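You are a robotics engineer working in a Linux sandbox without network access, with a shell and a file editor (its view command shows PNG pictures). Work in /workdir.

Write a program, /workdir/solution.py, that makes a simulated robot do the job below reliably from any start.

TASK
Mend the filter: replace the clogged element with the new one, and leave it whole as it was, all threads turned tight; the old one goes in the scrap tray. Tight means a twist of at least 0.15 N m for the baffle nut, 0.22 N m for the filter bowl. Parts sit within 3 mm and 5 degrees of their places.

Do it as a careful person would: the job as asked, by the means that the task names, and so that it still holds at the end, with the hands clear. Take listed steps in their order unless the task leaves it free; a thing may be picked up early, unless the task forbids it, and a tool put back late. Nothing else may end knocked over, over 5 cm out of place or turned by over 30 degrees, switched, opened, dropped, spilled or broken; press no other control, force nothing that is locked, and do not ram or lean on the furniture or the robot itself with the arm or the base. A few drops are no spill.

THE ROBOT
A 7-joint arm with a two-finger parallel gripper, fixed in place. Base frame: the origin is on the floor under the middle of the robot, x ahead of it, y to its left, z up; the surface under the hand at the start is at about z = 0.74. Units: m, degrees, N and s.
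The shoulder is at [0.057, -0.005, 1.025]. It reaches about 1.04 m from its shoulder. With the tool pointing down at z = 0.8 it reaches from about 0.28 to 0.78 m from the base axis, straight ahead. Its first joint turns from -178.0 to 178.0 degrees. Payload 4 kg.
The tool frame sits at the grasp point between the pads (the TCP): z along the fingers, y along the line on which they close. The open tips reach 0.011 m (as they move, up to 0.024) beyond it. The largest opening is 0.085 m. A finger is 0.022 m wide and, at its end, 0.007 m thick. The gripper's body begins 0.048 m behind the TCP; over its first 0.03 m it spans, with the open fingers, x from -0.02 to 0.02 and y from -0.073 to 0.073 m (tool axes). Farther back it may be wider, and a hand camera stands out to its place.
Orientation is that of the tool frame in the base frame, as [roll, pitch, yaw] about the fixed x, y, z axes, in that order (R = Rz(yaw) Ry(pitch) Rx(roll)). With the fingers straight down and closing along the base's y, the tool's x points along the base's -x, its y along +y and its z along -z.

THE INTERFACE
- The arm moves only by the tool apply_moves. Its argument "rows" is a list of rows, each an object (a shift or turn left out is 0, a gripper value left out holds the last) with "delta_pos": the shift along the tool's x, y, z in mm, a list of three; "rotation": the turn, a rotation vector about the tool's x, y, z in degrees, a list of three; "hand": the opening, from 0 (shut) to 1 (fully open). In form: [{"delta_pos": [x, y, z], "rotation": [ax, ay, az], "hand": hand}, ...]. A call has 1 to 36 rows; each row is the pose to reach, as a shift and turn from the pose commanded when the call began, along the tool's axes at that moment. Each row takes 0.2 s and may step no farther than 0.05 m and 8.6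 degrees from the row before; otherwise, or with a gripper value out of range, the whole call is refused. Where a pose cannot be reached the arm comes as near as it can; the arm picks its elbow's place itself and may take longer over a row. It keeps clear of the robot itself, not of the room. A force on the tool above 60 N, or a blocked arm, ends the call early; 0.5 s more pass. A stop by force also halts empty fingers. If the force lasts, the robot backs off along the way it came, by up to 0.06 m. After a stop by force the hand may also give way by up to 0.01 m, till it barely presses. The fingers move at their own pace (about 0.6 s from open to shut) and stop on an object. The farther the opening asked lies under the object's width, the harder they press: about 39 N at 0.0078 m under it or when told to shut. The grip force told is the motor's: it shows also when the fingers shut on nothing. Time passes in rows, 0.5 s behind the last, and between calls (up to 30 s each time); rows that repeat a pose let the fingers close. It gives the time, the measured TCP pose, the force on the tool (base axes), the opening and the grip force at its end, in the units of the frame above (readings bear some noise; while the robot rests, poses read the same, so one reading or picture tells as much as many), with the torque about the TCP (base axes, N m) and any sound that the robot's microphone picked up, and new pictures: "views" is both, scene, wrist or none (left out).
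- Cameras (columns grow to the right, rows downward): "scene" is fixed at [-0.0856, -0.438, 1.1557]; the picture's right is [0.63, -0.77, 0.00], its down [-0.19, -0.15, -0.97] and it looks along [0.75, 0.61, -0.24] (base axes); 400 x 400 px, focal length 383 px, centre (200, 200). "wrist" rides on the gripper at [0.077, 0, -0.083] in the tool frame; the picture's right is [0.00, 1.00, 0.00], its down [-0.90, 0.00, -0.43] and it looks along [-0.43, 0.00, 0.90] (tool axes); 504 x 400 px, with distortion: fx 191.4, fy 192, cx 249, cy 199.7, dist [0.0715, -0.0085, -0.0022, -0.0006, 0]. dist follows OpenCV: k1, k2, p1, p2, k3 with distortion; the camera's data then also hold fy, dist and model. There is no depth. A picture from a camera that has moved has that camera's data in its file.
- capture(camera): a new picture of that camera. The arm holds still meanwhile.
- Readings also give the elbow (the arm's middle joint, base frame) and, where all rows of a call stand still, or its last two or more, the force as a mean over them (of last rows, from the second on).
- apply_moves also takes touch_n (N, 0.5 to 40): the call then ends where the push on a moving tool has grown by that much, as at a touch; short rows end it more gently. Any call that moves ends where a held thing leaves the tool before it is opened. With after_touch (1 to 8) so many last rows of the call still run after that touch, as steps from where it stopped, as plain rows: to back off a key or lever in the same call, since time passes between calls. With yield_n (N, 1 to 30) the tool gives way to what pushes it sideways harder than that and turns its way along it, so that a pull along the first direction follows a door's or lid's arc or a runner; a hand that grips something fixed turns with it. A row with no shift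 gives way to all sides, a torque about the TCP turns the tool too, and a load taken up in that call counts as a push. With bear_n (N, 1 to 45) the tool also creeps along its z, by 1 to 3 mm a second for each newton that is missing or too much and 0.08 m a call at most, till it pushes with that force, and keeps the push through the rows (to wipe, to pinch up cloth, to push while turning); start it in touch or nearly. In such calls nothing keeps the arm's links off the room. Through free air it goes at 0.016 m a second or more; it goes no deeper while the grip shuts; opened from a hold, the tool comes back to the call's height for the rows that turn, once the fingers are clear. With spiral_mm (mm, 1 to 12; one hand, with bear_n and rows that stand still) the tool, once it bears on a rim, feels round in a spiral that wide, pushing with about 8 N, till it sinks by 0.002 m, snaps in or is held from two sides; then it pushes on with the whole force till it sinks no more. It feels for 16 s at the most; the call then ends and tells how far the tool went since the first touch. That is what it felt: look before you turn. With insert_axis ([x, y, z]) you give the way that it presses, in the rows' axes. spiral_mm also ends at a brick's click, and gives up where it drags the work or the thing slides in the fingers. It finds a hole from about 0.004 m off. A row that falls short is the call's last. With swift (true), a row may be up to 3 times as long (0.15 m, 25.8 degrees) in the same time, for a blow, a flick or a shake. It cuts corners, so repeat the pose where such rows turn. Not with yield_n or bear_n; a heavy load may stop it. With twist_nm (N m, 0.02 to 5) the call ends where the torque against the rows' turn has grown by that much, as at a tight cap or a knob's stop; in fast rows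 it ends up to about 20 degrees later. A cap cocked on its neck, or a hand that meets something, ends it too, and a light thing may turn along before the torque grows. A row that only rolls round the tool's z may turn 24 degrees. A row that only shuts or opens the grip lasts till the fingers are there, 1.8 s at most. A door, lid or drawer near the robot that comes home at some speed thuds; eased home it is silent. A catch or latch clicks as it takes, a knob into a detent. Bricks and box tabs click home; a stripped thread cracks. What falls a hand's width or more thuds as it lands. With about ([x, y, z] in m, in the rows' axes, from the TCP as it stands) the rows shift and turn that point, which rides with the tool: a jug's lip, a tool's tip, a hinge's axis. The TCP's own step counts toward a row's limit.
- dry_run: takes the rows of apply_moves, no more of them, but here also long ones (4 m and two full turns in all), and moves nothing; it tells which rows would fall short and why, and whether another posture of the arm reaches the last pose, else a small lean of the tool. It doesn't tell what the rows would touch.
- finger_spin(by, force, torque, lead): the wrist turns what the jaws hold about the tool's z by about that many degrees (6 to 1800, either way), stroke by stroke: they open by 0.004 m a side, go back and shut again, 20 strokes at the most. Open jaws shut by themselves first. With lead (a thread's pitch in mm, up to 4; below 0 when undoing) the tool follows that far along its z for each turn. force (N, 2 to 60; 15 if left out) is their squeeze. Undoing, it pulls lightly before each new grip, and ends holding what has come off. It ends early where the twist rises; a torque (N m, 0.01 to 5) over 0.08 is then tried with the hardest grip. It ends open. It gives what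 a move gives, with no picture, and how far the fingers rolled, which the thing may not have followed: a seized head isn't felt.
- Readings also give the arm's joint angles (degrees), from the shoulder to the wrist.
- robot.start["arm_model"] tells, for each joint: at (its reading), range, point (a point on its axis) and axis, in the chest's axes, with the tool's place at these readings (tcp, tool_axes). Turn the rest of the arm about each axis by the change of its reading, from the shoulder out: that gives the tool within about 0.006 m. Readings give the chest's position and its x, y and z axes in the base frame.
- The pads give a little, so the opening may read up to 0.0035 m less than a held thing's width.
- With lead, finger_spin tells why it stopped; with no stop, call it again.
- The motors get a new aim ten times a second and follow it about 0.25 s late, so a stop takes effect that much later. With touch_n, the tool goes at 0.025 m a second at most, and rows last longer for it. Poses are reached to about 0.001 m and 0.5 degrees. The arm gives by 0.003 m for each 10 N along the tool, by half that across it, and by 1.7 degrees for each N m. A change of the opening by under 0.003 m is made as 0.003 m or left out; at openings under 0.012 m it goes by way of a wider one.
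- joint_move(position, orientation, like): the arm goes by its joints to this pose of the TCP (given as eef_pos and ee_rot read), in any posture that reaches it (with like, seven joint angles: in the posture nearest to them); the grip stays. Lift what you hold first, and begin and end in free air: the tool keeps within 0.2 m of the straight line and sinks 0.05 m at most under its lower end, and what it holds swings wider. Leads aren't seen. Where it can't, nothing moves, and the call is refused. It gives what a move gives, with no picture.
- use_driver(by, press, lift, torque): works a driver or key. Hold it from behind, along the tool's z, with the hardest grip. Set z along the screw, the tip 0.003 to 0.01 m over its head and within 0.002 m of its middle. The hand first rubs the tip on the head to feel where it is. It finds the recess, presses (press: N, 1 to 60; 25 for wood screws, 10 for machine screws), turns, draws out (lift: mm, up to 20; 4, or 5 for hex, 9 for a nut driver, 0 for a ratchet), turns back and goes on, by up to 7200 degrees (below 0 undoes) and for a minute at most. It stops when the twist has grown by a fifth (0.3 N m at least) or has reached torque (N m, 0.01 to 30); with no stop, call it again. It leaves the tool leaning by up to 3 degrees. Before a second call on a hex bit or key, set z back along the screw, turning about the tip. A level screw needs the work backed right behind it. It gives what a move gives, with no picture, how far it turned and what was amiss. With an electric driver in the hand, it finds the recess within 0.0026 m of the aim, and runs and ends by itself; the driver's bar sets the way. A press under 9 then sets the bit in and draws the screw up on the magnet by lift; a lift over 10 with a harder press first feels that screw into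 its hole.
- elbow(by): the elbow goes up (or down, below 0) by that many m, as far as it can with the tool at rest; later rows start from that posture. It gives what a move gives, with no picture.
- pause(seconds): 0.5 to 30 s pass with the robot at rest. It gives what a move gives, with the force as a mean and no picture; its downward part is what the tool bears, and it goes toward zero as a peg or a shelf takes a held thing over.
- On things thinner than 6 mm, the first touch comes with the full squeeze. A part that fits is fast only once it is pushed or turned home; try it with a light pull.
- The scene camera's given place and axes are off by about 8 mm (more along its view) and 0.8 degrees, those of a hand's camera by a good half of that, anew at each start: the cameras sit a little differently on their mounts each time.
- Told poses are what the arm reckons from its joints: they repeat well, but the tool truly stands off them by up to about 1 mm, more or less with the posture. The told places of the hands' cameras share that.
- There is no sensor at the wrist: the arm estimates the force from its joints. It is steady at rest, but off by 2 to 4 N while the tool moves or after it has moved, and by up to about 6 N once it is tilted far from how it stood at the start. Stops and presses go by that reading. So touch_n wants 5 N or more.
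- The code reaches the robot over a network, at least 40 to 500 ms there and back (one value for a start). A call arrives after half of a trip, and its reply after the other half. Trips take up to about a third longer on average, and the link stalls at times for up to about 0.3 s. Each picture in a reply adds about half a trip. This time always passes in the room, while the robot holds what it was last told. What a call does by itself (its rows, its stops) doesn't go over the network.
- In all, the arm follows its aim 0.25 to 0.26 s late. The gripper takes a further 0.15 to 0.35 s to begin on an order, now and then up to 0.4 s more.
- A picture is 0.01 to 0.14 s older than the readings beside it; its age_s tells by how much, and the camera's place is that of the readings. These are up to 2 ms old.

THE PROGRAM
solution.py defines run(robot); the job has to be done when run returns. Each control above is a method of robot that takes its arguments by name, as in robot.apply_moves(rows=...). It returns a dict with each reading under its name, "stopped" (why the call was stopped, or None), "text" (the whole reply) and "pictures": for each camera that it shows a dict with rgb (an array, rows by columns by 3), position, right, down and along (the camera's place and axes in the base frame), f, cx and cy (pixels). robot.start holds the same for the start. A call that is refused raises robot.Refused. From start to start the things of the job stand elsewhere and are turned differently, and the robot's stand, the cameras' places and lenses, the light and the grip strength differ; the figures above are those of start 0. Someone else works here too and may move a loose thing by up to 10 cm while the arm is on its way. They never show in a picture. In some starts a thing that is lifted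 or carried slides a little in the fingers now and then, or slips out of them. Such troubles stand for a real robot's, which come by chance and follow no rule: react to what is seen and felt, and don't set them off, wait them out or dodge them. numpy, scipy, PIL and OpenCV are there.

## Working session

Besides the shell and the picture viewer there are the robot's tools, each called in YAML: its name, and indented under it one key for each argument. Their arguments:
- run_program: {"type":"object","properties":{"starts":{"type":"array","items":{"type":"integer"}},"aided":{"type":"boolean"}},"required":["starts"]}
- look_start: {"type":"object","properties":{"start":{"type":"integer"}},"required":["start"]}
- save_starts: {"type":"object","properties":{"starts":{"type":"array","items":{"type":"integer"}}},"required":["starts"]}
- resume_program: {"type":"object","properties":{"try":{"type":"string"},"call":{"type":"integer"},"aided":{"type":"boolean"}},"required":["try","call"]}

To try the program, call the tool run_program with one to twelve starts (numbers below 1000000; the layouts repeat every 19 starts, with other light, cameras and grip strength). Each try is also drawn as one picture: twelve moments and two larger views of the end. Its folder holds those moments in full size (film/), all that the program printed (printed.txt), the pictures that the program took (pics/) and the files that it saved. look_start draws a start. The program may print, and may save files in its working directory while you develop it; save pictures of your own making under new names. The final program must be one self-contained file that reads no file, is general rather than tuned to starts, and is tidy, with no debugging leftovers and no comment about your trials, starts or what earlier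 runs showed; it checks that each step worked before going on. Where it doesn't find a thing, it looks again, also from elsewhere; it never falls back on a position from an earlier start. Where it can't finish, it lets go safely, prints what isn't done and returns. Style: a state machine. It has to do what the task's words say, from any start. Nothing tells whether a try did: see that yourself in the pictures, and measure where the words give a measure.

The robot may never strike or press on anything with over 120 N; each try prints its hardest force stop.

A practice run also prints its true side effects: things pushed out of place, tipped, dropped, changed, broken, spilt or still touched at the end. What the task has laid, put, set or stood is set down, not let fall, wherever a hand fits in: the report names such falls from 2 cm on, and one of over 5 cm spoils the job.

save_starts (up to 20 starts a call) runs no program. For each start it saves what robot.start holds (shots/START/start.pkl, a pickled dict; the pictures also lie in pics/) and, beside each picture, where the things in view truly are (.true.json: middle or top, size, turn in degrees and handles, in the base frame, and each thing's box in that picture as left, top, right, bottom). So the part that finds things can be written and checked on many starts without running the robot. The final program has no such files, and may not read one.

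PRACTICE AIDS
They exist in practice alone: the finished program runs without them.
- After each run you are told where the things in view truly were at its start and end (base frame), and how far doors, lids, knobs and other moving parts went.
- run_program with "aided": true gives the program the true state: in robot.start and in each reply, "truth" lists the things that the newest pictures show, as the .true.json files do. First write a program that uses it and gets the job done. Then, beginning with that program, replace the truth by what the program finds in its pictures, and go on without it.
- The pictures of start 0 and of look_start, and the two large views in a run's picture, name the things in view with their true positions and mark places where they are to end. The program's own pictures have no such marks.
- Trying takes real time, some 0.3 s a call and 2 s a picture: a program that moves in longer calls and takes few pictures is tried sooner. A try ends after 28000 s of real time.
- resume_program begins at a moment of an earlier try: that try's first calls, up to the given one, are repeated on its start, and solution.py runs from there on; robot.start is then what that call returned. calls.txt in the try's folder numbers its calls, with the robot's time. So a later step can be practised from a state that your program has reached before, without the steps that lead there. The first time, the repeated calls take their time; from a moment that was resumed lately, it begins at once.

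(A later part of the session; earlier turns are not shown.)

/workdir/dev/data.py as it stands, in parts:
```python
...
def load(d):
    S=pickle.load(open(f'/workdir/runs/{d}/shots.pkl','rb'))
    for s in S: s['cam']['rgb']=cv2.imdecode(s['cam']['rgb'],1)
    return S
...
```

```bash
cd /workdir; sed -n 1,400p src/f_job.py
```

```text
# ---------------------------------------------------------------------------------------------
# The hand's skills: finding, picking, carrying, setting down and turning.

HEADINGS = np.arange(-135.0, 136.0, 15.0)
STROKE = 250.0
SNUG = 0.4
MAX_STROKES = 14


def placed(poses, points):
    """The tool's points in the base frame, for each pose."""
    return points @ rotation(poses).as_matrix().transpose(0, 2, 1) + poses[:, None, :3]


def swept(opening, closing_to):
    """The hand's points along its last stretch toward a thing."""
    points = hand_points(opening, closing_to)
    return np.vstack([points - UP * back for back in (0.0, 0.03, 0.06)])


def clearing(thing):
    """How far behind its grip the fingertips are clear of the thing."""
    return thing.height - thing.tips + 0.014


def sag(thing):
    """The room to leave under a carried thing, which may slide down in the fingers."""
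    return min(thing.height - thing.tips, 0.032) + 0.004


class Worker:
    def __init__(self, robot):
        self.arm = Arm(robot)
        self.room = Room()
        self.mount = np.zeros(6)
        self.held = None    # the thing in the fingers
        self.hold = None    # its place in the tool's axes
        self.slant = 0.0    # the hand's pitch at which it stands upright
        self.misses = 0     # picks that have failed in a row
        self.home = {}      # heights at which the parts showed before they were taken off

    # Moving

    def feel(self, *targets, **options):
        """A move that may end early; tells whether it went through."""
        through = self.arm.move(*targets, **options)
        if self.held and (self.arm.opening < 0.6 * self.held.width
                          or "left the tool" in (self.arm.reply["stopped"] or "")):
            thing, self.held = self.held, None
            self.room.places[thing] = thing.resting(self.arm.here, TABLE)
            raise Trouble(f"the {thing.name} slipped out of the fingers")
        return through

    def go(self, *targets, **options):
        if not self.feel(*targets, **options):
            raise Trouble(f"a move ended early ({self.arm.reply['stopped'] or 'out of reach'})")

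    def body(self):
        points = hand_points(self.arm.opening, self.arm.opening)
        return np.vstack([points, self.held.at(self.hold)]) if self.held else points

    def best(self, poses, costs, points, skip):
        """The index of the pose that does best by its cost, the arm's reach and the room."""
        poses = np.array(poses)
        points = placed(poses, points)
        deepest = self.room.depths(points, 0.003, skip).max(axis=1)
        crowded = (self.room.depths(points, 0.015, skip) > 0.001).sum(axis=1)
        return np.argmin(np.array(costs) + strain(poses) + 0.5 * strain(raised(poses, 0.03))
                         + 400.0 * np.maximum(deepest - 0.001, 0.0) + 0.03 * crowded)

    def travel(self, goal):
        """Goes to a pose in free air, no higher over things than it has to."""
        start = self.arm.aim
        count = 2 + int(max(apart(start, goal) / 0.02, np.abs(goal - start)[3:].max() / 8.0))
        path = np.linspace(start, goal, count)
        depth = self.room.depths(placed(path, self.body()), 0.012, self.held).max(axis=1)
        needed = path[:, 2] + depth + (sag(self.held) if self.held else 0.012)
        if self.held:
            path[:, 2] = min(start[2], goal[2])
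        falls = 1.5 * np.maximum(apart(path[:, None], path[None]) - 0.02, 0.0)
        path[:, 2] = np.maximum(path[:, 2], (needed - falls).max(axis=1))
        path = [within_reach(hand) for hand in path]
        step = 0.022 if self.held else 0.04
        if path[0][2] > start[2] + 0.005:
            self.go(path[0], step=step)
        if apart(start, goal) < 1e-4 and not np.r_[start[4:], goal[4:]].any():
            path = [raised(path[-1], 0.0)]
        self.go(*path[1 - len(path):], within_reach(goal), step=step)

    def over_axis(self, height, side):
        """The upright pose over the filter, with the heading counted from the middle one."""
        return pose([*self.room.axis, height], bearing(self.room.axis) + side)

    # Looking

    def look(self):
        view = self.arm.view(self.mount)
        self.room.note(view)
        return view

    def look_at(self, thing, point, distance, heading):
        poses = np.array([backed(pose(point, bearing(point) + side, pitch), distance + more)
                          for side in HEADINGS for pitch in (0, -15, -30, -45) for more in (0.0, 0.05)])
        eyes = placed(poses, np.array([[0.077, 0.0, -0.083]]))
        sights = point + UP * 0.004 + (eyes - point) * np.linspace(0.15, 1.0, 12)[:, None]
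        hidden = (self.room.depths(sights, 0.008, thing) > 0.0).any(axis=1)
        costs = (abs(poses[:, 3] - heading) / 150.0 + np.linalg.norm(poses[:, 4:], axis=1) / 30.0
                 + 4.0 * np.linalg.norm(poses[:, :3] - point, axis=1) + 0.8 * hidden)
        self.travel(poses[self.best(poses, costs, self.body(), self.held)])
        return self.look()

    def recognise(self, views, thing):
        """The thing's place as two of these views (or the only one) show it, or None."""
        room, settled = self.room, []
        for tilt in thing.rests:
            guesses = np.vstack([view.guesses(thing, TABLE, tilt) for view in views])
            if thing is not TRAY:
                guesses[room.in_tray(guesses), 2] += TRAY_FLOOR - TABLE
                guesses = guesses[room.could_hold(thing, guesses)]
            if len(guesses):
                settled.append(fit(views, thing, guesses, SLIDING))
        if thing is not TRAY:
            stacked = [[*room.axis, thing.seat + gap, 0, 0, 0] for gap in np.arange(0, 0.02, 0.003)]
            settled.append(fit(views, thing, stacked, np.diag([0.002, 0.002, 0.002, 0, 0, 0])))
            for _, place in list(settled):
                score, leaning = fit(views, thing, place, TUMBLING, rounds=20)
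                if room.could_prop(thing, leaning) and (apart(leaning, room.axis) < 0.03
                                                        or room.could_hold(thing, leaning[None])[0]):
                    settled.append((score - 0.22 * thing.sure, leaning))
        for score, place in sorted(settled, key=lambda found: -found[0]):
            weaker = sorted(match([view], thing, place)[0] for view in views)[-2:][0]
            on_top = apart(place, room.axis) > 0.03 or place[2] > thing.seat - 0.006
            if score > thing.sure and weaker > 0.7 * thing.sure and on_top:
                return place
        return None

    def follow_up(self, view, thing, place):
        """The thing's place if the view shows it close to the given one, else None."""
        score, seen = fit([view], thing, place, 0.6 * SLIDING)
        shift = apart(seen, place)
        return seen if shift < 0.012 and score > thing.sure * (0.6 if shift < 0.003 else 1.0) else None

    def locate(self, thing, heading=None):
        """Looks where the thing was last, then round about, till two views agree on it."""
        room = self.room
        last = room.places.get(thing, thing.resting(room.axis + [0.0, 0.2], TABLE))
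        heading = self.arm.aim[3] if heading is None else heading
        view = self.look_at(thing, last[:3], 0.09 + thing.height / 2, heading)
        seen = self.follow_up(view, thing, last)
        if seen is not None and apart(seen, last) < 0.004 and tilt_of(last) < 1.0:
            if match([view], thing, seen)[0] > 1.5 * thing.sure or self.on_filter(thing, seen):
                room.places[thing] = seen
                return seen
        room.places.pop(thing, None)
        stations = room.cells[5::18, 5::22].reshape(-1, 3)
        stations = stations[(room.read(room.to_edge, stations) > 0.02) & (apart(stations, SHOULDER) < 0.85)]
        stations = [np.r_[last[:2], TABLE]] * 2 + sorted(stations, key=lambda spot: apart(spot, last))
        for station in stations:
            for _ in range(3):
                glimpse = self.recognise([view], thing)
                if glimpse is None:
                    break
                earlier, view = view, self.look_at(thing, glimpse[:3], 0.11 + thing.height / 2,
                                                   self.other_side())
                place = self.recognise([earlier, view], thing)
                if place is not None:
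                    room.places[thing] = place
                    return place
            view = self.look_at(thing, station, 0.24, self.other_side())
        room.places[thing] = last
        raise Trouble(f"the {thing.name} is not to be found")

    def other_side(self):
        """A heading a third of a turn on from the present one."""
        middle = bearing(self.arm.aim)
        return middle + wrap(self.arm.aim[3] - middle + 120.0)

    def on_filter(self, thing, place):
        return (apart(place, self.room.axis) < 0.006 and place[2] > thing.seat - 0.006
                and min(tilt_of(place), 180.0 - tilt_of(place) * thing.two_ended) < 12.0)

    def height_on_filter(self, thing):
        """The height at which the part shows on the filter's axis, always from the same pose."""
        self.travel(self.over_axis(thing.seat + thing.height / 2 + 0.045, 90.0))
        self.arm.trim()
        score, place = fit([self.look()], thing, [*self.room.axis, thing.seat, 0, 0, 0],
                           np.array([[0.0, 0.0, 0.004, 0, 0, 0],
                                     [*0.001 * level(self.arm.aim[3] + 90.0), 0, 0, 0]]))
        return place[2] if score > 0.8 * thing.sure else None

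    # Picking up and setting down

    def plan_grip(self, thing, place, heading):
        """The pose from which to grip the thing, and the slant that the grip then has."""
        grips = []
        for axis in (axis_of(place), -axis_of(place))[:1 + thing.two_ended]:
            tilt = np.degrees(np.arccos(np.clip(axis[2], -1.0, 1.0)))
            toward = np.degrees(np.arctan2(axis[1], axis[0]))
            if 0.1 < tilt < 179.9:
                ways = [(wrap(toward - bearing(place)), -tilt), (wrap(toward + 180 - bearing(place)), tilt)]
            else:
                ways = [(side, tilt) for side in HEADINGS]
            for side, offset in ways:
                for pitch in {*np.arange(PITCHES[0], PITCHES[1] + 1, 5.0), np.clip(-offset, *PITCHES)}:
                    grips.append(self.grip_pose(thing, place, axis, side, pitch, wrap(pitch + offset))
                                 + (abs(bearing(place) + side - heading) / 400.0 + abs(pitch) / 150.0,))
        costs = [cost + (0.0 if abs(slant) < 0.2 else 1.2) + abs(slant) / 300.0
                 + (0.0 if thing is OLD else min(self.misfit(thing, slant) / 4.0, 1.5))
                 for _, slant, cost in grips]
        points = swept(thing.width + 0.018, thing.width)
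        return grips[self.best([grip[0] for grip in grips], costs, points, thing)][:2]

    def grip_pose(self, thing, place, axis, side, pitch, slant):
        along = thing.tips + 0.008 + 0.007 * abs(np.sin(np.radians(slant))) - thing.height / 2
        hand = backed(pose(place[:3] + axis * along, bearing(place) + side, pitch),
                      fingertips(thing.width) - 0.008)
        floor = TRAY_FLOOR if self.room.in_tray(place) else TABLE
        lowest = placed(hand[None], hand_points(thing.width, thing.width)[:12])[0, :, 2].min()
        return raised(hand, max(0.0, floor + 0.003 - lowest)), slant

    @staticmethod
    def misfit(thing, slant):
        """By how many degrees a grip of this slant misses letting the thing be stood up."""
        return max(abs(slant - np.clip(slant, *PITCHES)) - (30.0 if thing is NUT else 6.0), 0.0)

    def pick(self, thing, place, heading):
        """Grips a loose thing, once two looks in a row have shown it at the same place."""
        self.arm.fingers(FULL_OPENING)
        heading -= 70.0 * (self.misses % 4)
        self.misses += 1
        for _ in range(5):
            grip, slant = self.plan_grip(thing, place, heading)
            heading = grip[3]
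            self.travel(backed(grip, clearing(thing) if abs(slant) < 30.0 else 0.06))
            self.arm.trim()
            seen = self.follow_up(self.look(), thing, place)
            if seen is None:
                break
            shift, place = seen[:3] - place[:3], seen
            self.room.places[thing] = seen
            if np.linalg.norm(shift) < 0.003:
                grip[:3] += shift
                self.arm.fingers(thing.width + 0.024)
                self.go(backed(grip, 0.025))
                self.go(grip, step=0.005, touch_n=9.0)
                self.arm.trim()
                return self.close_on(thing, place, slant)
        raise Trouble(f"the {thing.name} has moved")

    def close_on(self, thing, place, slant):
        back = rotation(self.arm.aim).inv()
        width = self.arm.fingers(0.0)
        widest = thing.width + (0.004 if abs(slant) < 0.2 else 0.012)
        if not thing.width - 0.005 < width < widest:
            raise Trouble(f"the fingers did not get a proper grip on the {thing.name}")
        self.held, self.slant, self.misses = thing, slant, 0
        self.hold = moved(place, back, -back.apply(self.arm.aim[:3]))
        self.hold[1] = 0.0

    def release(self):
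        """Opens the fingers, notes where the thing is left, and draws back from it."""
        thing, hand = self.held, self.arm.here
        self.held = None
        self.arm.fingers(thing.width + 0.022)
        self.room.places[thing] = moved(self.hold, rotation(hand), hand[:3])
        self.go(within_reach(backed(self.arm.aim, clearing(thing) + 0.01)))
        self.arm.fingers(FULL_OPENING)

    def plan_landing(self, spots, floor, pitches, sides=HEADINGS[::2]):
        """The pose that sets the held thing on one of the spots; pitches come with their costs."""
        poses, costs = [], []
        for pitch, cost in pitches:
            for side in sides:
                hand = pose([0.0, 0.0, 0.0], bearing(spots[0]) + side, pitch)
                place = moved(self.hold, rotation(hand), 0.0)
                height = floor - self.held.at(place)[:, 2].min()
                for rank, spot in enumerate(spots):
                    poses.append(hand + np.r_[spot[:2] - place[:2], height, 0.0, 0.0, 0.0])
                    costs.append(cost + 0.04 * rank + abs(hand[3] - self.arm.aim[3]) / 300.0)
        points = swept(self.held.width + 0.022, self.held.width)
        return poses[self.best(poses, costs, points, self.held)]

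    def lower(self, goal, leeway=0.0):
        """Lowers the held thing till it bears, and tells how far short of the pose it is then.

        A stop well short of it is felt again; with a leeway, also that far to each side.
        """
        sides = [leeway * level(goal[3] + turn) for turn in (0, 180, 90, 270) if leeway]
        for shift in (0.0, 0.0, *sides, 0.0):
            below = raised(goal, -0.005)
            below[:3] += shift
            above = raised(below, self.arm.aim[2] + 0.001 - below[2])
            self.feel(above, below, step=0.003, touch_n=6.0)
            gap = self.arm.here[2] - goal[2]
            if gap < 0.003:
                break
        return gap

    def land(self, landing, floor):
        """Sets the held thing down and lets it go."""
        thing = self.held
        self.travel(raised(landing, sag(thing)))
        self.lower(landing)
        self.release()
        place = self.room.places[thing]
        if tilt_of(place) < 35.0 or thing.two_ended and tilt_of(place) > 145.0:
            self.room.places[thing] = thing.resting(place, floor)

    def set_aside(self):
        """Stands the held thing on the table, or lays it there if the grip does not allow that."""
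        thing = self.held
        if self.misfit(thing, self.slant) == 0.0:
            pitch, elbow_room, sides = self.slant, 0.03, HEADINGS[::2]
        else:
            lying = [wrap(self.slant + sign * thing.rests[1]) for sign in (-1, 1)]
            pitch, elbow_room, sides = min(lying, key=lambda pitch: abs(pitch + 12.0)), 0.15, (-90.0, 90.0)
        spots = self.room.free_spots(thing, self.arm.aim, elbow_room)
        spots = spots[np.unique(np.geomspace(1, len(spots), 24).astype(int)) - 1]
        self.land(self.plan_landing(spots, TABLE, [(np.clip(pitch, *PITCHES), 0.0)], sides), TABLE)

    # Working on the filter

    def grip_height(self, thing, middle):
        return middle - thing.height / 2 + thing.tips + fingertips(thing.width)

    def grip_on_filter(self, thing, middle, side):
        grip = self.over_axis(self.grip_height(thing, middle), side)
        self.travel(raised(grip, clearing(thing)))
        self.arm.fingers(thing.width + 0.024)
        self.go(grip, step=0.005, touch_n=9.0)
        self.arm.trim()
        self.close_on(thing, np.r_[self.room.axis, middle, 0.0, 0.0, 0.0], 0.0)

    def regrip(self, height, side):
        """Lets go of the part on its thread, turns the wrist back and grips it again."""
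        thing, self.held = self.held, None
        middle = thing.seat + height - self.grip_height(thing, thing.seat)
        self.room.places[thing] = np.r_[self.room.axis, middle, 0.0, 0.0, 0.0]
        self.arm.fingers(thing.width + 0.014)
        self.go(self.over_axis(height, self.arm.aim[3] - bearing(self.room.axis)),
                self.over_axis(height, side))
        self.close_on(thing, self.room.places[thing], 0.0)

    def take_off(self, thing, middle):
        """Unscrews the part if it has a thread, and lifts it clear of its seat."""
        self.grip_on_filter(thing, middle, -STROKE / 2 if thing.lead else 90.0)
        rise = thing.lead * STROKE / 360.0
        for _ in range(MAX_STROKES if thing.lead else 0):
            start, height = self.arm.aim, self.arm.here[2]
            self.go(raised(start, 0.002), raised(start, 0.002 + rise, STROKE),
                    raised(start, 0.005 + rise, STROKE))
            if self.arm.here[2] - height > rise + 0.0035:
                break
            self.regrip(start[2] + rise, -STROKE / 2)
        start = self.arm.aim
        if not any(self.feel(raised(start, 0.02), step=0.005, touch_n=12.0) for _ in range(3)):
            self.lower(start)
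            self.release()
            raise Trouble(f"the {thing.name} does not come off")

    def put_on(self, thing):
        """Brings the held part onto its seat, or onto the first turn of its thread."""
        side = STROKE / 2 if thing.lead else np.clip(self.arm.aim[3] - bearing(self.room.axis), -90, 120)
        seated = self.over_axis(thing.seat + self.hold[2], side)
        top = self.room.tops(self.room.axis[None], 0.02, thing)[0]
        self.travel(raised(seated, top + sag(thing) - (thing.seat - thing.height / 2)))
        self.arm.trim()
        if not (self.catch_thread(raised(seated, THREAD)) if thing.lead
                else self.lower(seated, 0.001) < 0.04):
            raise Trouble(f"the {thing.name} does not go on")

    def catch_thread(self, start):
        """Gives the held part a stroke under a light push, till a pull shows that it has caught."""
        for _ in range(3):
            if self.lower(start, 0.0012) > sag(self.held):
                break
            pressed = raised(self.arm.aim, -0.002)
            self.go(pressed)
            self.feel(raised(pressed, -0.002, -STROKE), turn=12.0, twist_nm=SNUG)
            resting = raised(self.arm.aim, self.arm.here[2] - self.arm.aim[2])
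            self.go(raised(resting, 0.005))
            if self.arm.here[2] - resting[2] < 0.0033:
                self.go(resting)
                return True
            self.go(raised(start, self.arm.aim[2] - start[2]))
        return False

    def tighten(self, thing):
        """Screws the part down till its twist reads tight, or for well over its thread's length."""
        lowest, idle = self.grip_height(thing, thing.seat), []
        for _ in range(int(THREAD / thing.lead * 360.0 / STROKE) + 4):
            self.regrip(np.clip(self.arm.here[2], lowest, lowest + THREAD), STROKE / 2)
            pressed = raised(self.arm.aim, -0.0015)
            self.go(pressed)
            if self.feel(raised(pressed, -thing.lead * STROKE / 360.0, -STROKE), turn=12.0, twist_nm=SNUG):
                idle.append(self.arm.twist)
            elif self.nip_up(thing, lowest, np.median(idle or [0.0])) > thing.tight:
                return

    def nip_up(self, thing, height, idle):
```

```bash
cd /workdir; sed -n 400,600p src/f_job.py; cat dev/tail.py; cat dev/build.sh; cat dev/sum.py
```

```text
    def nip_up(self, thing, height, idle):
        """Turns the seated part on by small steps; gives the most twist read above the idle one."""
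        self.regrip(height, max(self.arm.aim[3] - bearing(self.room.axis), -85.0))
        most = 0.0
        for _ in range(9):
            self.go(raised(self.arm.aim, 0.0, -4.0))
            most = max(most, self.arm.twist - idle)
            if most > 2.5 * thing.tight:
                break
        return most


# ---------------------------------------------------------------------------------------------
# The job. A state's step returns True once it has seen that its work is done.

SURVEY = [((0.55, -0.1), -100.0), ((0.6, -0.15), -10.0), ((0.6, 0.15), 10.0), ((0.58, 0.15), 100.0)]
SURVEY_HEIGHT = TABLE + 0.34
MAX_PASSES = 14


class Job(Worker):
    def __init__(self, robot):
        super().__init__(robot)
        self.views = []
        self.states = {
            "find the filter": (self.survey, "measure the filter"),
            "measure the filter": (self.calibrate, "find the loose things"),
            "find the loose things": (self.take_stock, "take the bowl off"),
            "take the bowl off": (lambda: self.remove(BOWL), "take the nut off"),
            "take the nut off": (lambda: self.remove(NUT), "scrap the old element"),
            "scrap the old element": (self.scrap, "fit the new element"),
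            "fit the new element": (lambda: self.install(NEW), "tighten the nut"),
            "tighten the nut": (lambda: self.install(NUT), "tighten the bowl"),
            "tighten the bowl": (lambda: self.install(BOWL), None),
        }

    def run(self):
        state, passes = "find the filter", 0
        while state and passes < MAX_PASSES:
            step, following = self.states[state]
            passes += 1
            try:
                if step():
                    state, passes = following, 0
            except (Trouble, self.arm.robot.Refused) as trouble:
                print(f"{state}: {trouble}")
                self.let_go()
        self.withdraw()
        names = list(self.states)
        print("Not done: " + ", ".join(names[names.index(state):]) if state else "The filter is mended.")

    def let_go(self):
        """Puts down whatever is still held, and brings the open hand up into free air."""
        self.arm.aim = self.arm.here
        try:
            if self.held:
                self.set_aside()
        except (Trouble, self.arm.robot.Refused):
            self.arm.move(raised(self.arm.aim, -0.2), step=0.005, touch_n=6.0)
        self.held = None
        self.arm.fingers(min(self.arm.opening + 0.022, FULL_OPENING))
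        self.arm.move(within_reach(backed(self.arm.aim, np.clip(TABLE + 0.22 - self.arm.aim[2], 0, 0.09))))
        self.arm.fingers(FULL_OPENING)

    def withdraw(self):
        self.arm.move(within_reach(raised(self.arm.aim, max(0.0, TABLE + 0.28 - self.arm.aim[2]))))

    def survey(self):
        """Looks over the table from four sides for a bowl that stands on a filter head."""
        offset = np.array([0.04, 0.06]) * (-1) ** (len(self.views) // 4) * bool(self.views)
        (x, y), heading = SURVEY[0]
        self.arm.call("joint_move", position=[x, y, SURVEY_HEIGHT + 0.04],
                      orientation=[180.0, 0.0, heading], like=[0, 20, 0, 80, 0, 80, heading])
        self.arm.aim = self.arm.here
        for xy, heading in SURVEY:
            self.go(pose([*xy + offset, SURVEY_HEIGHT], heading), step=0.04)
            self.views.append(self.arm.view(self.mount))
        guesses = [(view, view.guesses(BOWL, FILTER_HEAD, 0.0)) for view in self.views]
        finds = [fit([view], BOWL, places, SLIDING) for view, places in guesses if len(places)]
        places = np.array([place for score, place in finds if score > BOWL.sure]).reshape(-1, 6)
        agreeing = max((places[apart(places, place) < 0.025] for place in places), key=len, default=[])
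        if len(agreeing) < 2:
            raise Trouble("the filter is not to be seen")
        self.room.axis = agreeing[:, :2].mean(axis=0)
        return True

    def calibrate(self):
        """Turns the camera round the bowl's drain, which gives both its mount and the axis."""
        room, views = self.room, []
        self.go(within_reach(self.over_axis(SURVEY_HEIGHT, 120.0)))
        for above, side in [(0.1, 120), (0.1, 0), (0.1, -120), (0.036, -120), (0.036, 0), (0.036, 120)]:
            self.go(self.over_axis(DRAIN + above, side))
            views.append(self.arm.view(self.mount))
        drain = np.r_[room.axis, DRAIN]
        spots = [(view, view.brass_near(drain))
                 for view in views + [view for view in self.views if view.shows(drain)]]
        spots = [(view, pixel) for view, pixel in spots if pixel is not None]

        def misses(guess):
            pixels = [view.remount(guess[:6]).project([*guess[6:], DRAIN]) - pixel for view, pixel in spots]
            return np.r_[np.ravel(pixels) / 0.3, guess[:3] / 0.004, guess[3:6] / 0.008]

        result = least_squares(misses, np.r_[self.mount, room.axis], x_scale=0.01, loss="soft_l1")
        shift = apart(result.x[6:], room.axis)
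        if len(spots) < 6 or np.median(abs(result.fun)) > 2.0 or shift > 0.03:
            raise Trouble("the pictures of the drain do not agree")
        self.mount, room.axis = result.x[:6], result.x[6:]
        room.places = {thing: np.r_[room.axis, thing.seat, 0.0, 0.0, 0.0] for thing in (BOWL, NUT, OLD)}
        for view in self.views + views:
            room.note(view.remount(self.mount))
        return True

    def take_stock(self):
        """Finds the loose things in the pictures so far, or else looks for them."""
        for thing in (TRAY, NEW):
            place = self.recognise(self.views, thing)
            self.room.places[thing] = self.locate(thing) if place is None else place
            self.room.note(self.views[-1])
        return True

    def first_sight(self, thing):
        """Notes how high a part shows while it is still home; tells whether it was the first look."""
        if thing in self.home:
            return False
        height = self.height_on_filter(thing)
        if height is None:
            raise Trouble(f"the {thing.name} is not to be seen on the filter")
        self.home[thing] = height
        return True

    def remove(self, thing):
        place = self.room.places[thing] if self.first_sight(thing) else self.locate(thing)
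        if self.on_filter(thing, place):
            self.take_off(thing, place[2])
        elif tilt_of(place) > 1.0 or apart(place, self.room.axis) < 0.065 + thing.radius:
            self.pick(thing, place, self.arm.aim[3])
        else:
            return True
        self.set_aside()
        return False

    def scrap(self):
        room = self.room
        place = room.places[OLD] if self.first_sight(OLD) else self.locate(OLD)
        if self.on_filter(OLD, place):
            self.take_off(OLD, place[2])
        else:
            self.locate(TRAY)
            if room.in_tray(place) and place[2] < TABLE + TRAY.height:
                return True
            self.pick(OLD, place, self.arm.aim[3])
        for _ in range(3):
            tray = self.locate(TRAY)
            spots = [moved(np.r_[x, y, np.zeros(4)], Rot.from_rotvec(tray[3:]), tray[:3])[:3]
                     for x in (0.0, -0.015, 0.015) for y in (0.0, -0.025, 0.025)]
            ways = [wrap(self.slant + tilt) for tilt in (0.0, 90.0, 180.0, 270.0)]
            pitches = [(pitch, min(abs(pitch - way) for way in ways) / 15.0 + abs(pitch) / 60.0)
                       for pitch in np.arange(-30.0, 11.0, 5.0)]
            landing = self.plan_landing(spots, TRAY_FLOOR, pitches)
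            self.travel(raised(landing, 0.045))
            seen = self.follow_up(self.look(), TRAY, tray)
            if seen is not None:
                self.land(landing, TRAY_FLOOR)
                return False
        raise Trouble("the scrap tray keeps moving")

    def install(self, thing):
        heading = bearing(self.room.axis) + 105.0
        place = self.locate(thing, heading)
        if self.on_filter(thing, place):
            self.take_off(thing, place[2])
            self.set_aside()
            return False
        self.pick(thing, place, heading)
        if abs(self.slant) > 0.2 or np.linalg.norm(self.arm.aim[4:]) > 1.0:
            self.set_aside()
            return False
        self.put_on(thing)
        if thing.lead:
            self.tighten(thing)
        self.release()
        height = self.height_on_filter(thing)
        if height is None:
            raise Trouble(f"the {thing.name} is not to be seen on the filter")
        self.room.places[thing] = np.r_[self.room.axis, thing.seat, 0.0, 0.0, 0.0]
        if abs(height - self.home.get(thing, self.home[OLD])) > (0.0025 if thing.lead else 0.006):
            raise Trouble(f"the {thing.name} is not home")
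        return True


def run(robot):
    Job(robot).run()


# ===== development logging (not part of the final program) =====
import pickle, sys, traceback
_run = run
class _Logged:
    def __init__(s, robot):
        s.robot = robot; s.start = robot.start; s.Refused = robot.Refused; s.shots = []; s.log = open('log.txt', 'w'); s.job = None; s.n = 0; s.last = robot.start
    def __getattr__(s, control):
        def call(**k):
            f = sys._getframe(1); names = []
            while f: names.append(f.f_code.co_name); f = f.f_back
            tag = '<'.join([n for n in names[:names.index('run')] if n not in ('call', 'follow', 'move', 'feel', 'go', '<lambda>', 'view', '_lower_logged', '<genexpr>')][:3])
            s.n += 1
            try: r = getattr(s.robot, control)(**k)
            except s.Refused as e:
                print(s.n, tag, 'REFUSED', e, file=s.log, flush=True); raise
            full = r
            if control == 'capture': r = {**s.last, **r, 'text': ''}
            s.last = r
            ex = [l[:130] for l in r['text'].split('\n')[7:] if l and not l.startswith(('chest', 'elbow', 'joint', 'finger_force'))]
            a = Arm.__new__(Arm); a.reply = r
            line = f"{s.n} {r['time']:.0f} {tag} {(a.here*[1000,1000,1000,1,1,1]).round(1).tolist()}"
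            if control == 'capture':
                c = dict(r['pictures']['wrist']); c['rgb'] = cv2.imencode('.png', c['rgb'])[1]
                tr = {t['name']: t for t in r.get('truth', []) if 'centre' in t}
                j = s.job
                s.shots.append(dict(tag=tag, n=s.n, pos=r['eef_pos'], rot=r['ee_rot'], opening=r['opening'], cam=c, truth=tr, mount=j.mount.copy(), axis=j.room.axis, held=j.held and j.held.name, hold=j.hold, places={t.name: p.copy() for t, p in j.room.places.items()}))
                line += f" SHOT{len(s.shots)-1} " + str({k[:7]: (v['centre'], v['tilt']) for k, v in tr.items() if 'leaf' not in k and 'tray' not in k})
            else:
                line += f" F{r['ft_force']} Tz{r['wrist_torque'][2]} op{r['opening']} g{r['finger_force']} j{[round(x) for x in r['joint angles'][2:]]} {ex or ''}"
            print(line, file=s.log, flush=True)
            return full
        return call
_lower = Worker.lower
def _lower_logged(self, *a):
    self.arm.view(self.mount); return _lower(self, *a)
Worker.lower = _lower_logged
def run(robot):
    global print
    L = _Logged(robot); L.job = Job(L); _print = print
    def logged(*a, **k):
        if 'file' in k: return _print(*a, **k)
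        _print(f"[{L.n}]", *a); _print('>>>', *a, file=L.log, flush=True)
    print = logged
    try: L.job.run()
    except Exception: print(traceback.format_exc()[-900:])
    finally:
        pickle.dump(L.shots, open('shots.pkl', 'wb')); print = _print
#!/bin/sh
cd /workdir; cat src/[a-y]_*.py > solution.py; [ "$1" = dev ] && cat dev/tail.py >> solution.py; [ -n "$2" ] && cat $2 >> solution.py; python -c "import ast;ast.parse(open('/workdir/solution.py').read())"; wc -l solution.py
import re,sys,glob,pickle,numpy as np
for d in sorted(glob.glob(f'/workdir/runs/{sys.argv[1]}*')):
    L=open(d+'/log.txt').read().split('\n'); out=[]; g=[]; prev=None; tot=0; heard=[]; idle=pidle=0
    for l in L:
        m=re.match(r'(\d+) (\d+) (\S+) \[([^\]]*)\] F\[([^\]]*)\] Tz(\S+) op(\S+) g(\S+)',l)
        if not m: continue
        n,tag,p,F,Tz,op,gr=int(m[1]),m[3],eval(m[4]),eval(m[5]),float(m[6]),float(m[7]),float(m[8])
        if 'close_on' in tag: g.append(gr)
        if 'heard' in l: heard.append(f"{n}:{re.search(r'heard: ([a-z ,]*)',l)[1]}")
        if tag.startswith('lower'): out.append(f"{'L' if 'land' in tag else 'P'}{p[2]:.0f}"); tot=0
        if tag.startswith(('tighten','catch')) and prev[3]-p[3]>1 or 'torque grew' in l:
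            tot+=prev[3]-p[3]
            if 'torque grew' in l: out.append(f'[{tot:.0f} z{p[2]:.0f}]')
            elif prev[3]-p[3]<100: out.append(f'({tot:.0f})')
        if tag.startswith('nip_up'): out.append(f'{Tz:.2f}')
        if tag.startswith('tighten') and p[3]<-90: idle=Tz
        if 'torque grew' in l: out.append(f'idle{pidle:.2f}')
        else: pidle=idle
        prev=p
    print(d[-8:],f'g{np.median(g):.0f}',' '.join(out),heard)
```

```bash
cd /workdir; cat dev/mock.py; cat dev/ed.py; ls runs | tail -30; ls runs/025_start302
```

```text
"""Crude kinematic stand-in for the robot, to exercise the program's branches offline."""
import sys,time,pickle,io,contextlib
exec(open('/workdir/solution.py').read())
LAY=[((.618,-.148),(.545,.258),(.583,.096,-171),(.805,-.097,-100)),((.618,-.098),(.7,-.088),(.619,.077,120),(.935,.103,-101)),((.518,-.048),(.544,.245),(.624,.152,98),(.82,.021,-93)),
((.668,-.148),(.851,.001),(.656,.054,-129),(.995,.077,-92)),((.718,-.098),(.759,.17),(.806,.024,-142),(1.04,.039,-87)),((.568,-.198),(.595,.14),(.549,-.025,37),(.789,0,-94)),((.668,-.198),(.701,.108),(.751,-.076,-168),(.977,-.028,-84)),((.668,-.098),(.748,.246),(.771,.04,-130),(1.019,.011,-86))]
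COL=dict(brass=(190,160,85),black=(48,50,56),pale=(200,200,205),brown=(85,65,50),red=(150,50,50),solid=(130,150,148))
class Mock:
    class Refused(Exception): pass
    def __init__(s,seed,slip):
        s.rng=np.random.default_rng(seed); F,E,T,s.leaf=LAY[seed%len(LAY)]; s.F=np.array(F); s.slip=slip
        s.P={t:np.r_[F,t.seat,0,0,0] for t in (BOWL,NUT,OLD)}; s.P[NEW]=NEW.resting(E,TABLE); s.P[TRAY]=TRAY.resting(T,TABLE,0,T[2])
        s.cmd=None; s.on={BOWL:0.0,NUT:0.0}; s.p=np.array([.45,.1,1.12]); s.R=Rot.from_euler('xyz',[180,0,180],degrees=True); s.op=.085; s.held=None; s.t=0; s.hits=[]; s.pics=0; s.drops=0
        s.mount=np.r_[s.rng.normal(size=3)*.003,s.rng.normal(size=3)*.004]; s.start=s.reply()
    def reply(s,stopped=None,text=''):
        return dict(stopped=stopped,text='\n'*7+text+(stopped or ''),time=s.t,eef_pos=s.p.round(4).tolist(),ee_rot=s.R.as_euler('xyz',degrees=True).round(2).tolist(),ft_force=[0,0,0],wrist_torque=[0,0,0.6 if s.held in s.on and s.on[s.held]<=0 else 0],opening=s.op,finger_force=0,**{'joint angles':[0]*7})
    def joint_move(s,position,orientation,like=None): s.p=np.array(position,float); s.R=Rot.from_euler('xyz',orientation,degrees=True); return s.reply()
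    def elbow(s,by): return s.reply()
    def pause(s,seconds): return s.reply()
    def floor(s,t,p):
        if apart(p,s.F)<0.004: return t.seat-t.height/2+(0.006 if t.lead else 0)
        r=Room(); r.places={TRAY:s.P[TRAY]}; return TRAY_FLOOR if r.in_tray(p) else TABLE
    def grip(s,w):
        if s.held and w>s.op+0.003:
            t=s.held; s.held=None; p=s.P[t]
            if t not in s.on:
                a=axis_of(p); tl=tilt_of(p); rest=min([*t.rests,180] if t.two_ended else t.rests,key=lambda r:abs(r-tl)); low=t.at(p)[:,2].min()-s.floor(t,p)
                if low>0.01: s.hits.append(f'let fall {t.name} {low:.3f}')
                s.P[t]=t.resting(p,s.floor(t,p),rest,np.degrees(np.arctan2(a[1],a[0])))
                if t.lead and apart(p,s.F)<0.004: s.on[t]=0.006
        if not s.held:
            if w<s.op:
                for t in (BOWL,NUT,NEW,OLD):
                    q=s.R.inv().apply(s.P[t][:3]+np.linspace(-.5,.5,30)[:,None]*t.height*axis_of(s.P[t])-s.p)
                    if w<t.width<s.op+0.002 and ((abs(q[:,0])<.011)&(abs(q[:,1])<(s.op-t.width)/2+.002)&(q[:,2]<.022)&(q[:,2]>-.015)).any():
                        s.held=t; s.rel=moved(s.P[t],s.R.inv(),-s.R.inv().apply(s.p)); s.rel[1]=0; s.op=t.width; return
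            s.op=w
    def apply_moves(s,rows,touch_n=None,twist_nm=None,**k):
        assert 1<=len(rows)<=36
        p0,R0=(s.p if s.cmd is None else s.cmd).copy(),s.R; s.cmd=None; lp,lR=np.zeros(3),Rot.identity(); s.t+=0.7
        for r in rows:
            d=np.array(r['delta_pos'])/1000; Q=Rot.from_rotvec(r['rotation'],degrees=True); v=(lR.inv()*Q).as_rotvec(degrees=True)
            if np.linalg.norm(d-lp)>0.05 or np.linalg.norm(v)>(24 if np.linalg.norm(v[:2])<0.01 and np.linalg.norm(d-lp)<0.001 else 8.6): raise s.Refused(f'step {d-lp} {v}')
            lp,lR=d,Q
        for r in rows:
            s.t+=0.2; s.cmd=None
            if 'hand' in r: s.grip(r['hand']*.085)
            p=p0+R0.apply(np.array(r['delta_pos'])/1000); R=R0*Rot.from_rotvec(r['rotation'],degrees=True); t=s.held
            if np.linalg.norm(p-HAND*R.apply(UP)-SHOULDER)>0.733: return s.reply(None,'out of reach')
            if t in s.on:
                s.on[t]+=(R*s.R.inv()).as_rotvec(degrees=True)[2]/360*t.lead
                if s.on[t]<0:
                    s.on[t]=0
                    if twist_nm: return s.reply('the torque grew')
                if s.on[t]>0.006: del s.on[t]; s.R=R; s.p=p; s.P[t]=moved(s.rel,R,p); continue
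                s.P[t][2]=t.seat+s.on[t]; s.R=R; s.p=np.r_[p[:2],s.P[t][2]+s.rel[2]]; s.cmd=p; continue
            if t:
                q=moved(s.rel,R,p); gap=t.at(q)[:,2].min()-s.floor(t,q)
                if gap<-0.0005 and p[2]<s.p[2]:
                    p[2]-=gap; s.p,s.R=p,R; s.P[t]=moved(s.rel,R,p)
                    if t.lead and apart(q,s.F)<0.004: s.on[t]=0.00599
                    if not touch_n: s.hits.append('unguarded contact')
                    return s.reply('the force changed')
                s.P[t]=q
                if apart(p,s.p)>0.005 and s.rng.random()<s.slip:
                    s.held=None; s.op=0.0; s.drops+=1
                    while True:
                        xy=q[:2]+s.rng.normal(size=2)*0.06
                        r=Room(); r.places={k:v for k,v in s.P.items() if k is not t}; r.axis=s.F
                        n=t.resting(xy,TABLE,s.rng.choice(t.rests),s.rng.uniform(0,360))
                        if r.tops(t.at(n),0.002).max()<=TABLE and s.F[0]-.12<xy[0]<s.leaf[0]-.15 and xy[1]<0.28: break
                    s.P[t]=n; s.p,s.R=p,R; print('   (mock drop',t.name,n[:2].round(3),round(tilt_of(n)),')'); return s.reply('the held thing left the tool')
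            s.p,s.R=p,R
            r=Room(); r.axis=s.F; r.places={k:v for k,v in s.P.items() if k is not t and apart(v,p)>0.035}
            pts=R.apply(hand_points(s.op,s.op))+p
            if t and apart(s.P[t],s.F)>0.006: pts=np.vstack([pts,t.at(s.P[t])+UP*0.002])
            dep=(r.tops(pts,-0.002)-pts[:,2]).max()
            if dep>0.001: s.hits.append(f'hit {dep:.3f} at {p.round(3)}')
        return s.reply()
    def capture(s,camera):
        s.pics+=1; r=s.reply(); A=s.R.apply([[0,1,0],[-.9025,0,-.4308],[-.4308,0,.9025]])
        cam=dict(position=s.p+s.R.apply([.077,0,-.083]),right=A[0],down=A[1],along=A[2],f=191.4,fy=192.,cx=249.,cy=199.7,dist=np.array([.0715,-.0085,-.0022,-.0006,0]),rgb=np.full((400,504,3),(115,150,143),np.uint8))
        r={'pictures':{'wrist':cam},'text':'','stopped':None}; v=View(cam,s.R,s.mount); S=3
        if not hasattr(Mock,'rays'):
            px=np.stack(np.meshgrid(np.arange(504.),np.arange(400.)),-1).reshape(-1,2); b=(px-v.centre)/v.focal; f=b.copy()
            for _ in range(12): f+=.85*(b-v.distort(f))
            Mock.rays=np.c_[f,np.ones(len(f))]
        d=Mock.rays@v.axes; g=v.eye+d*((TABLE-v.eye[2])/np.minimum(d[:,2:],-1e-3)); c,sn=np.cos(np.radians(s.leaf[2])),np.sin(np.radians(s.leaf[2]))
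        im=np.where(((g[:,0]>s.F[0]-.16)&(g[:,0]<1.15)&(g[:,1]<.36)&(g[:,1]>-.75))[:,None],(115,150,143),(115,118,145)); u=g[:,:2]-s.leaf[:2]
        im[(abs(u@[c,sn])<.21)&(u@[-sn,c]>-.095)&(u[:,0]<.6)]=(215,215,220)
        im=cv2.resize(im.reshape(400,504,3).astype(np.uint8),None,fx=S,fy=S,interpolation=cv2.INTER_NEAREST)
        def poly(P,col):
            if ((P-v.eye)@v.axes[2]).min()>0.02: cv2.fillConvexPoly(im,cv2.convexHull(((v.project(P)*S+1)*8).astype(np.int32)),col,cv2.LINE_8,3)
        poly(boxed(0,(.746,.04,.05))+[*s.F,0],(140,142,150)); poly(boxed(0,(.746,.035,.035),(.792,.035,.035))+[*s.F,0],(70,105,150)); poly(TRAY.at(s.P[TRAY]),COL['red'])
        items=[]
        for t in (OLD,NEW,NUT,BOWL):
            for col,pts in (t.outlines if t is not BOWL else [t.outlines[0],('black',turned(.107,(0,.029),(.022,.029))),t.outlines[3]]):
                P=Rot.from_rotvec(s.P[t][3:]).apply(pts)+s.P[t][:3]
                if t is BOWL or apart(s.P[t],s.P[BOWL])>0.01 or s.P[BOWL][2]>0.89: items.append((-np.linalg.norm(P.mean(0)-v.eye),P,COL[col]))
        for _,P,col in sorted(items,key=lambda x:x[0]): poly(P,col)
        for sd in (-1,1): poly(s.R.apply([[x,sd*(s.op/2+y),z] for x in(-.011,.011) for y,z in((0,fingertips(s.op)),(.007,fingertips(s.op)),(0,-.04),(.03,-.04))])+s.p,(40,42,45))
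        cam['rgb']=cv2.resize(im,(504,400),interpolation=cv2.INTER_AREA); return r
if __name__=='__main__':
    import os; os.makedirs('/tmp/m',exist_ok=True); os.chdir('/tmp/m')
    for seed in map(int,sys.argv[2:]):
        m=Mock(seed,float(sys.argv[1])); t0=time.time(); run(m); r=Room(); r.places=m.P
        ok=m.on=={BOWL:0,NUT:0} and apart(m.P[NEW],m.F)<.003 and r.in_tray(m.P[OLD])
        print(f'== {seed} ok={ok} t={m.t:.0f} pics={m.pics} drops={m.drops} cpu={time.time()-t0:.0f}',len(m.hits),m.hits[:3])
def sub(f,a,b):
    f='/workdir/'+f; s=open(f).read(); assert s.count(a)==1,(f,s.count(a),a); open(f,'w').write(s.replace(a,b))
def between(f,a,b,new):
    f='/workdir/'+f; s=open(f).read(); assert s.count(a)==1,(f,s.count(a),a); i=s.index(a); j=s.index(b,i+1); open(f,'w').write(s[:i]+new+s[j:])
019_start18
019_start8
020_start16
021_start16
022_start209
022_start211
022_start212
022_start214
022_start215
022_start216
022_start218
022_start219
022_start220
022_start223
022_start224
022_start226
023_start220
024_start220
025_start300
025_start301
025_start302
025_start303
025_start304
025_start305
025_start306
025_start307
025_start308
025_start309
025_start310
025_start317
calls.txt
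film
film.png
log.txt
pics
printed.txt
shots.pkl
solution.py
```

```bash
cd /workdir; for d in runs/02[25]_*; do grep -H -B2 -A1 "slipped out" $d/log.txt | grep -v SHOT | cut -c1-330; done; python - <<'E'
import pickle
for s in (302,308,309):
    S=pickle.load(open(f'/workdir/runs/025_start{s}/shots.pkl','rb'))
    print(s,[ (x['n'],x['tag'][:20],{k[:8]:(v[:3].round(3).tolist()) for k,v in x['places'].items() if 'bowl' in k}) for x in S[10:18]])
E
```

```text
runs/022_start219/log.txt-115 281 travel<look_at<locate [668.4, 1.6, 925.0, 90.0, -0.1, -0.2] F[-0.6, -0.6, -0.4] Tz-0.04 op0.0288 g25.8 j[-49, 58, 38, 82, 69] 
runs/022_start219/log.txt-116 283 travel<look_at<locate [655.9, 95.8, 861.9, 87.7, 0.0, 0.1] F[0.2, -0.3, 0.3] Tz0.0 op0.0 g14.6 j[-47, 64, 40, 74, 55] ['heard: thud', 'stopped in row 7: the held thing left the tool; the commanded pose is now the measured one']
runs/022_start219/log.txt:>>> scrap the old element: the clogged element slipped out of the fingers
runs/022_start219/log.txt-117 284 fingers<let_go [656.0, 95.5, 861.9, 87.7, 0.0, 0.1] F[0.2, -0.4, 0.6] Tz0.0 op0.022 g0.0 j[-47, 64, 40, 74, 55] 
--
runs/022_start219/log.txt-256 570 travel<put_on<install [580.7, -90.2, 870.6, 110.1, 0.0, -0.0] F[0.1, -0.1, -3.3] Tz0.11 op0.0537 g25.6 j[-78, 82, 63, 83, 76] 
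runs/022_start219/log.txt-257 572 travel<put_on<install [606.9, -61.8, 928.9, 114.9, -0.2, 0.0] F[-1.5, 0.3, -0.5] Tz-0.02 op0.022 g2.8 j[-80, 72, 60, 90, 82] ['heard: thud', 'stopped in row 5: the held thing left the tool; the commanded pose is now the measured one']
runs/022_start219/log.txt:>>> tighten the bowl: the filter bowl slipped out of the fingers
runs/022_start219/log.txt-258 573 fingers<let_go [606.4, -61.9, 929.2, 114.9, -0.1, 0.0] F[0.1, -0.3, -0.1] Tz0.05 op0.0449 g0.1 j[-80, 72, 60, 90, 82] 
runs/025_start302/log.txt-47 117 travel<land<set_aside [668.7, -97.8, 967.7, 115.8, -0.0, 0.1] F[-0.3, -0.3, 0.8] Tz-0.18 op0.0539 g43.5 j[-60, 49, 46, 92, 103] 
runs/025_start302/log.txt-48 121 travel<land<set_aside [600.0, 10.6, 846.1, 106.2, 0.2, 0.1] F[-1.3, 0.3, 1.7] Tz0.02 op0.0432 g0.0 j[-57, 81, 48, 69, 71] ['stopped in row 13: the held thing left the tool; the commanded pose is now the measured one']
runs/025_start302/log.txt:>>> take the bowl off: the filter bowl slipped out of the fingers
runs/025_start302/log.txt-49 122 fingers<let_go [600.0, 10.7, 846.0, 106.2, 0.2, 0.1] F[-1.4, 0.3, 1.9] Tz0.02 op0.0655 g0.0 j[-57, 81, 48, 69, 71] ['heard: thud, thud']
runs/025_start308/log.txt-47 116 take_off<remove [719.6, -98.7, 893.6, 116.4, 0.0, 0.1] F[1.4, 0.9, -1.8] Tz0.06 op0.0537 g23.7 j[-48, 39, 42, 88, 109] 
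runs/025_start308/log.txt-48 118 travel<land<set_aside [719.1, -98.2, 967.9, 116.5, 0.1, -0.0] F[0.3, -1.2, 0.2] Tz-0.14 op0.0435 g0.1 j[-48, 28, 41, 98, 114] ['stopped in row 5: the held thing left the tool; the commanded pose is now the measured one']
runs/025_start308/log.txt:>>> take the bowl off: the filter bowl slipped out of the fingers
runs/025_start308/log.txt-49 120 fingers<let_go [719.2, -98.2, 968.3, 116.5, 0.2, -0.1] F[1.1, -0.9, -0.3] Tz-0.14 op0.066 g0.2 j[-48, 28, 41, 98, 114] 
runs/025_start309/log.txt-247 516 fingers<close_on<pick [561.1, -208.6, 810.2, 97.4, -0.1, 0.1] F[-2.2, -1.0, -1.5] Tz0.09 op0.0531 g43.9 j[-78, 82, 70, 82, 74] 
runs/025_start309/log.txt-248 518 travel<put_on<install [561.9, -208.8, 891.0, 97.3, -0.2, -0.1] F[-0.3, -1.5, 2.0] Tz-0.15 op0.0423 g0.0 j[-82, 78, 65, 88, 77] ['stopped in row 5: the held thing left the tool; the commanded pose is now the measured one']
runs/025_start309/log.txt:>>> tighten the bowl: the filter bowl slipped out of the fingers
runs/025_start309/log.txt-249 519 fingers<let_go [562.1, -208.5, 890.9, 97.4, -0.2, -0.1] F[0.4, -3.0, 2.1] Tz-0.06 op0.0639 g0.0 j[-82, 78, 65, 88, 77] 
302 [(24, 'look<height_on_filte', {'filter b': [0.669, -0.098, 0.846]}), (53, 'look<look_at<locate', {'filter b': [0.6, 0.011, 0.794]}), (55, 'look<look_at<locate', {}), (57, 'look<look_at<locate', {}), (59, 'look<look_at<locate', {}), (61, 'look<look_at<locate', {}), (63, 'look<look_at<locate', {}), (65, 'look<look_at<locate', {})]
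308 [(25, 'look<height_on_filte', {'filter b': [0.719, -0.099, 0.846]}), (53, 'look<look_at<locate', {'filter b': [0.719, -0.098, 0.794]}), (56, 'look<look_at<locate', {}), (65, 'land<set_aside<remov', {'filter b': [0.719, -0.098, 0.852]}), (73, 'look<look_at<locate', {'filter b': [0.62, -0.01, 0.794]}), (75, 'look<height_on_filte', {'filter b': [0.62, -0.01, 0.794]}), (115, 'land<set_aside<remov', {'filter b': [0.62, -0.01, 0.794]}), (121, 'look<look_at<locate', {'filter b': [0.62, -0.01, 0.794]})]
309 [(26, 'look<height_on_filte', {'filter b': [0.618, -0.097, 0.846]}), (51, 'land<set_aside<remov', {'filter b': [0.618, -0.097, 0.851]}), (57, 'look<look_at<locate', {'filter b': [0.561, -0.209, 0.794]}), (59, 'look<height_on_filte', {'filter b': [0.561, -0.209, 0.794]}), (99, 'land<set_aside<remov', {'filter b': [0.561, -0.209, 0.794]}), (105, 'look<look_at<locate', {'filter b': [0.561, -0.209, 0.794]}), (107, 'look<height_on_filte', {'filter b': [0.561, -0.209, 0.794]}), (117, 'look<look_at<locate', {'filter b': [0.561, -0.209, 0.794]})]
```

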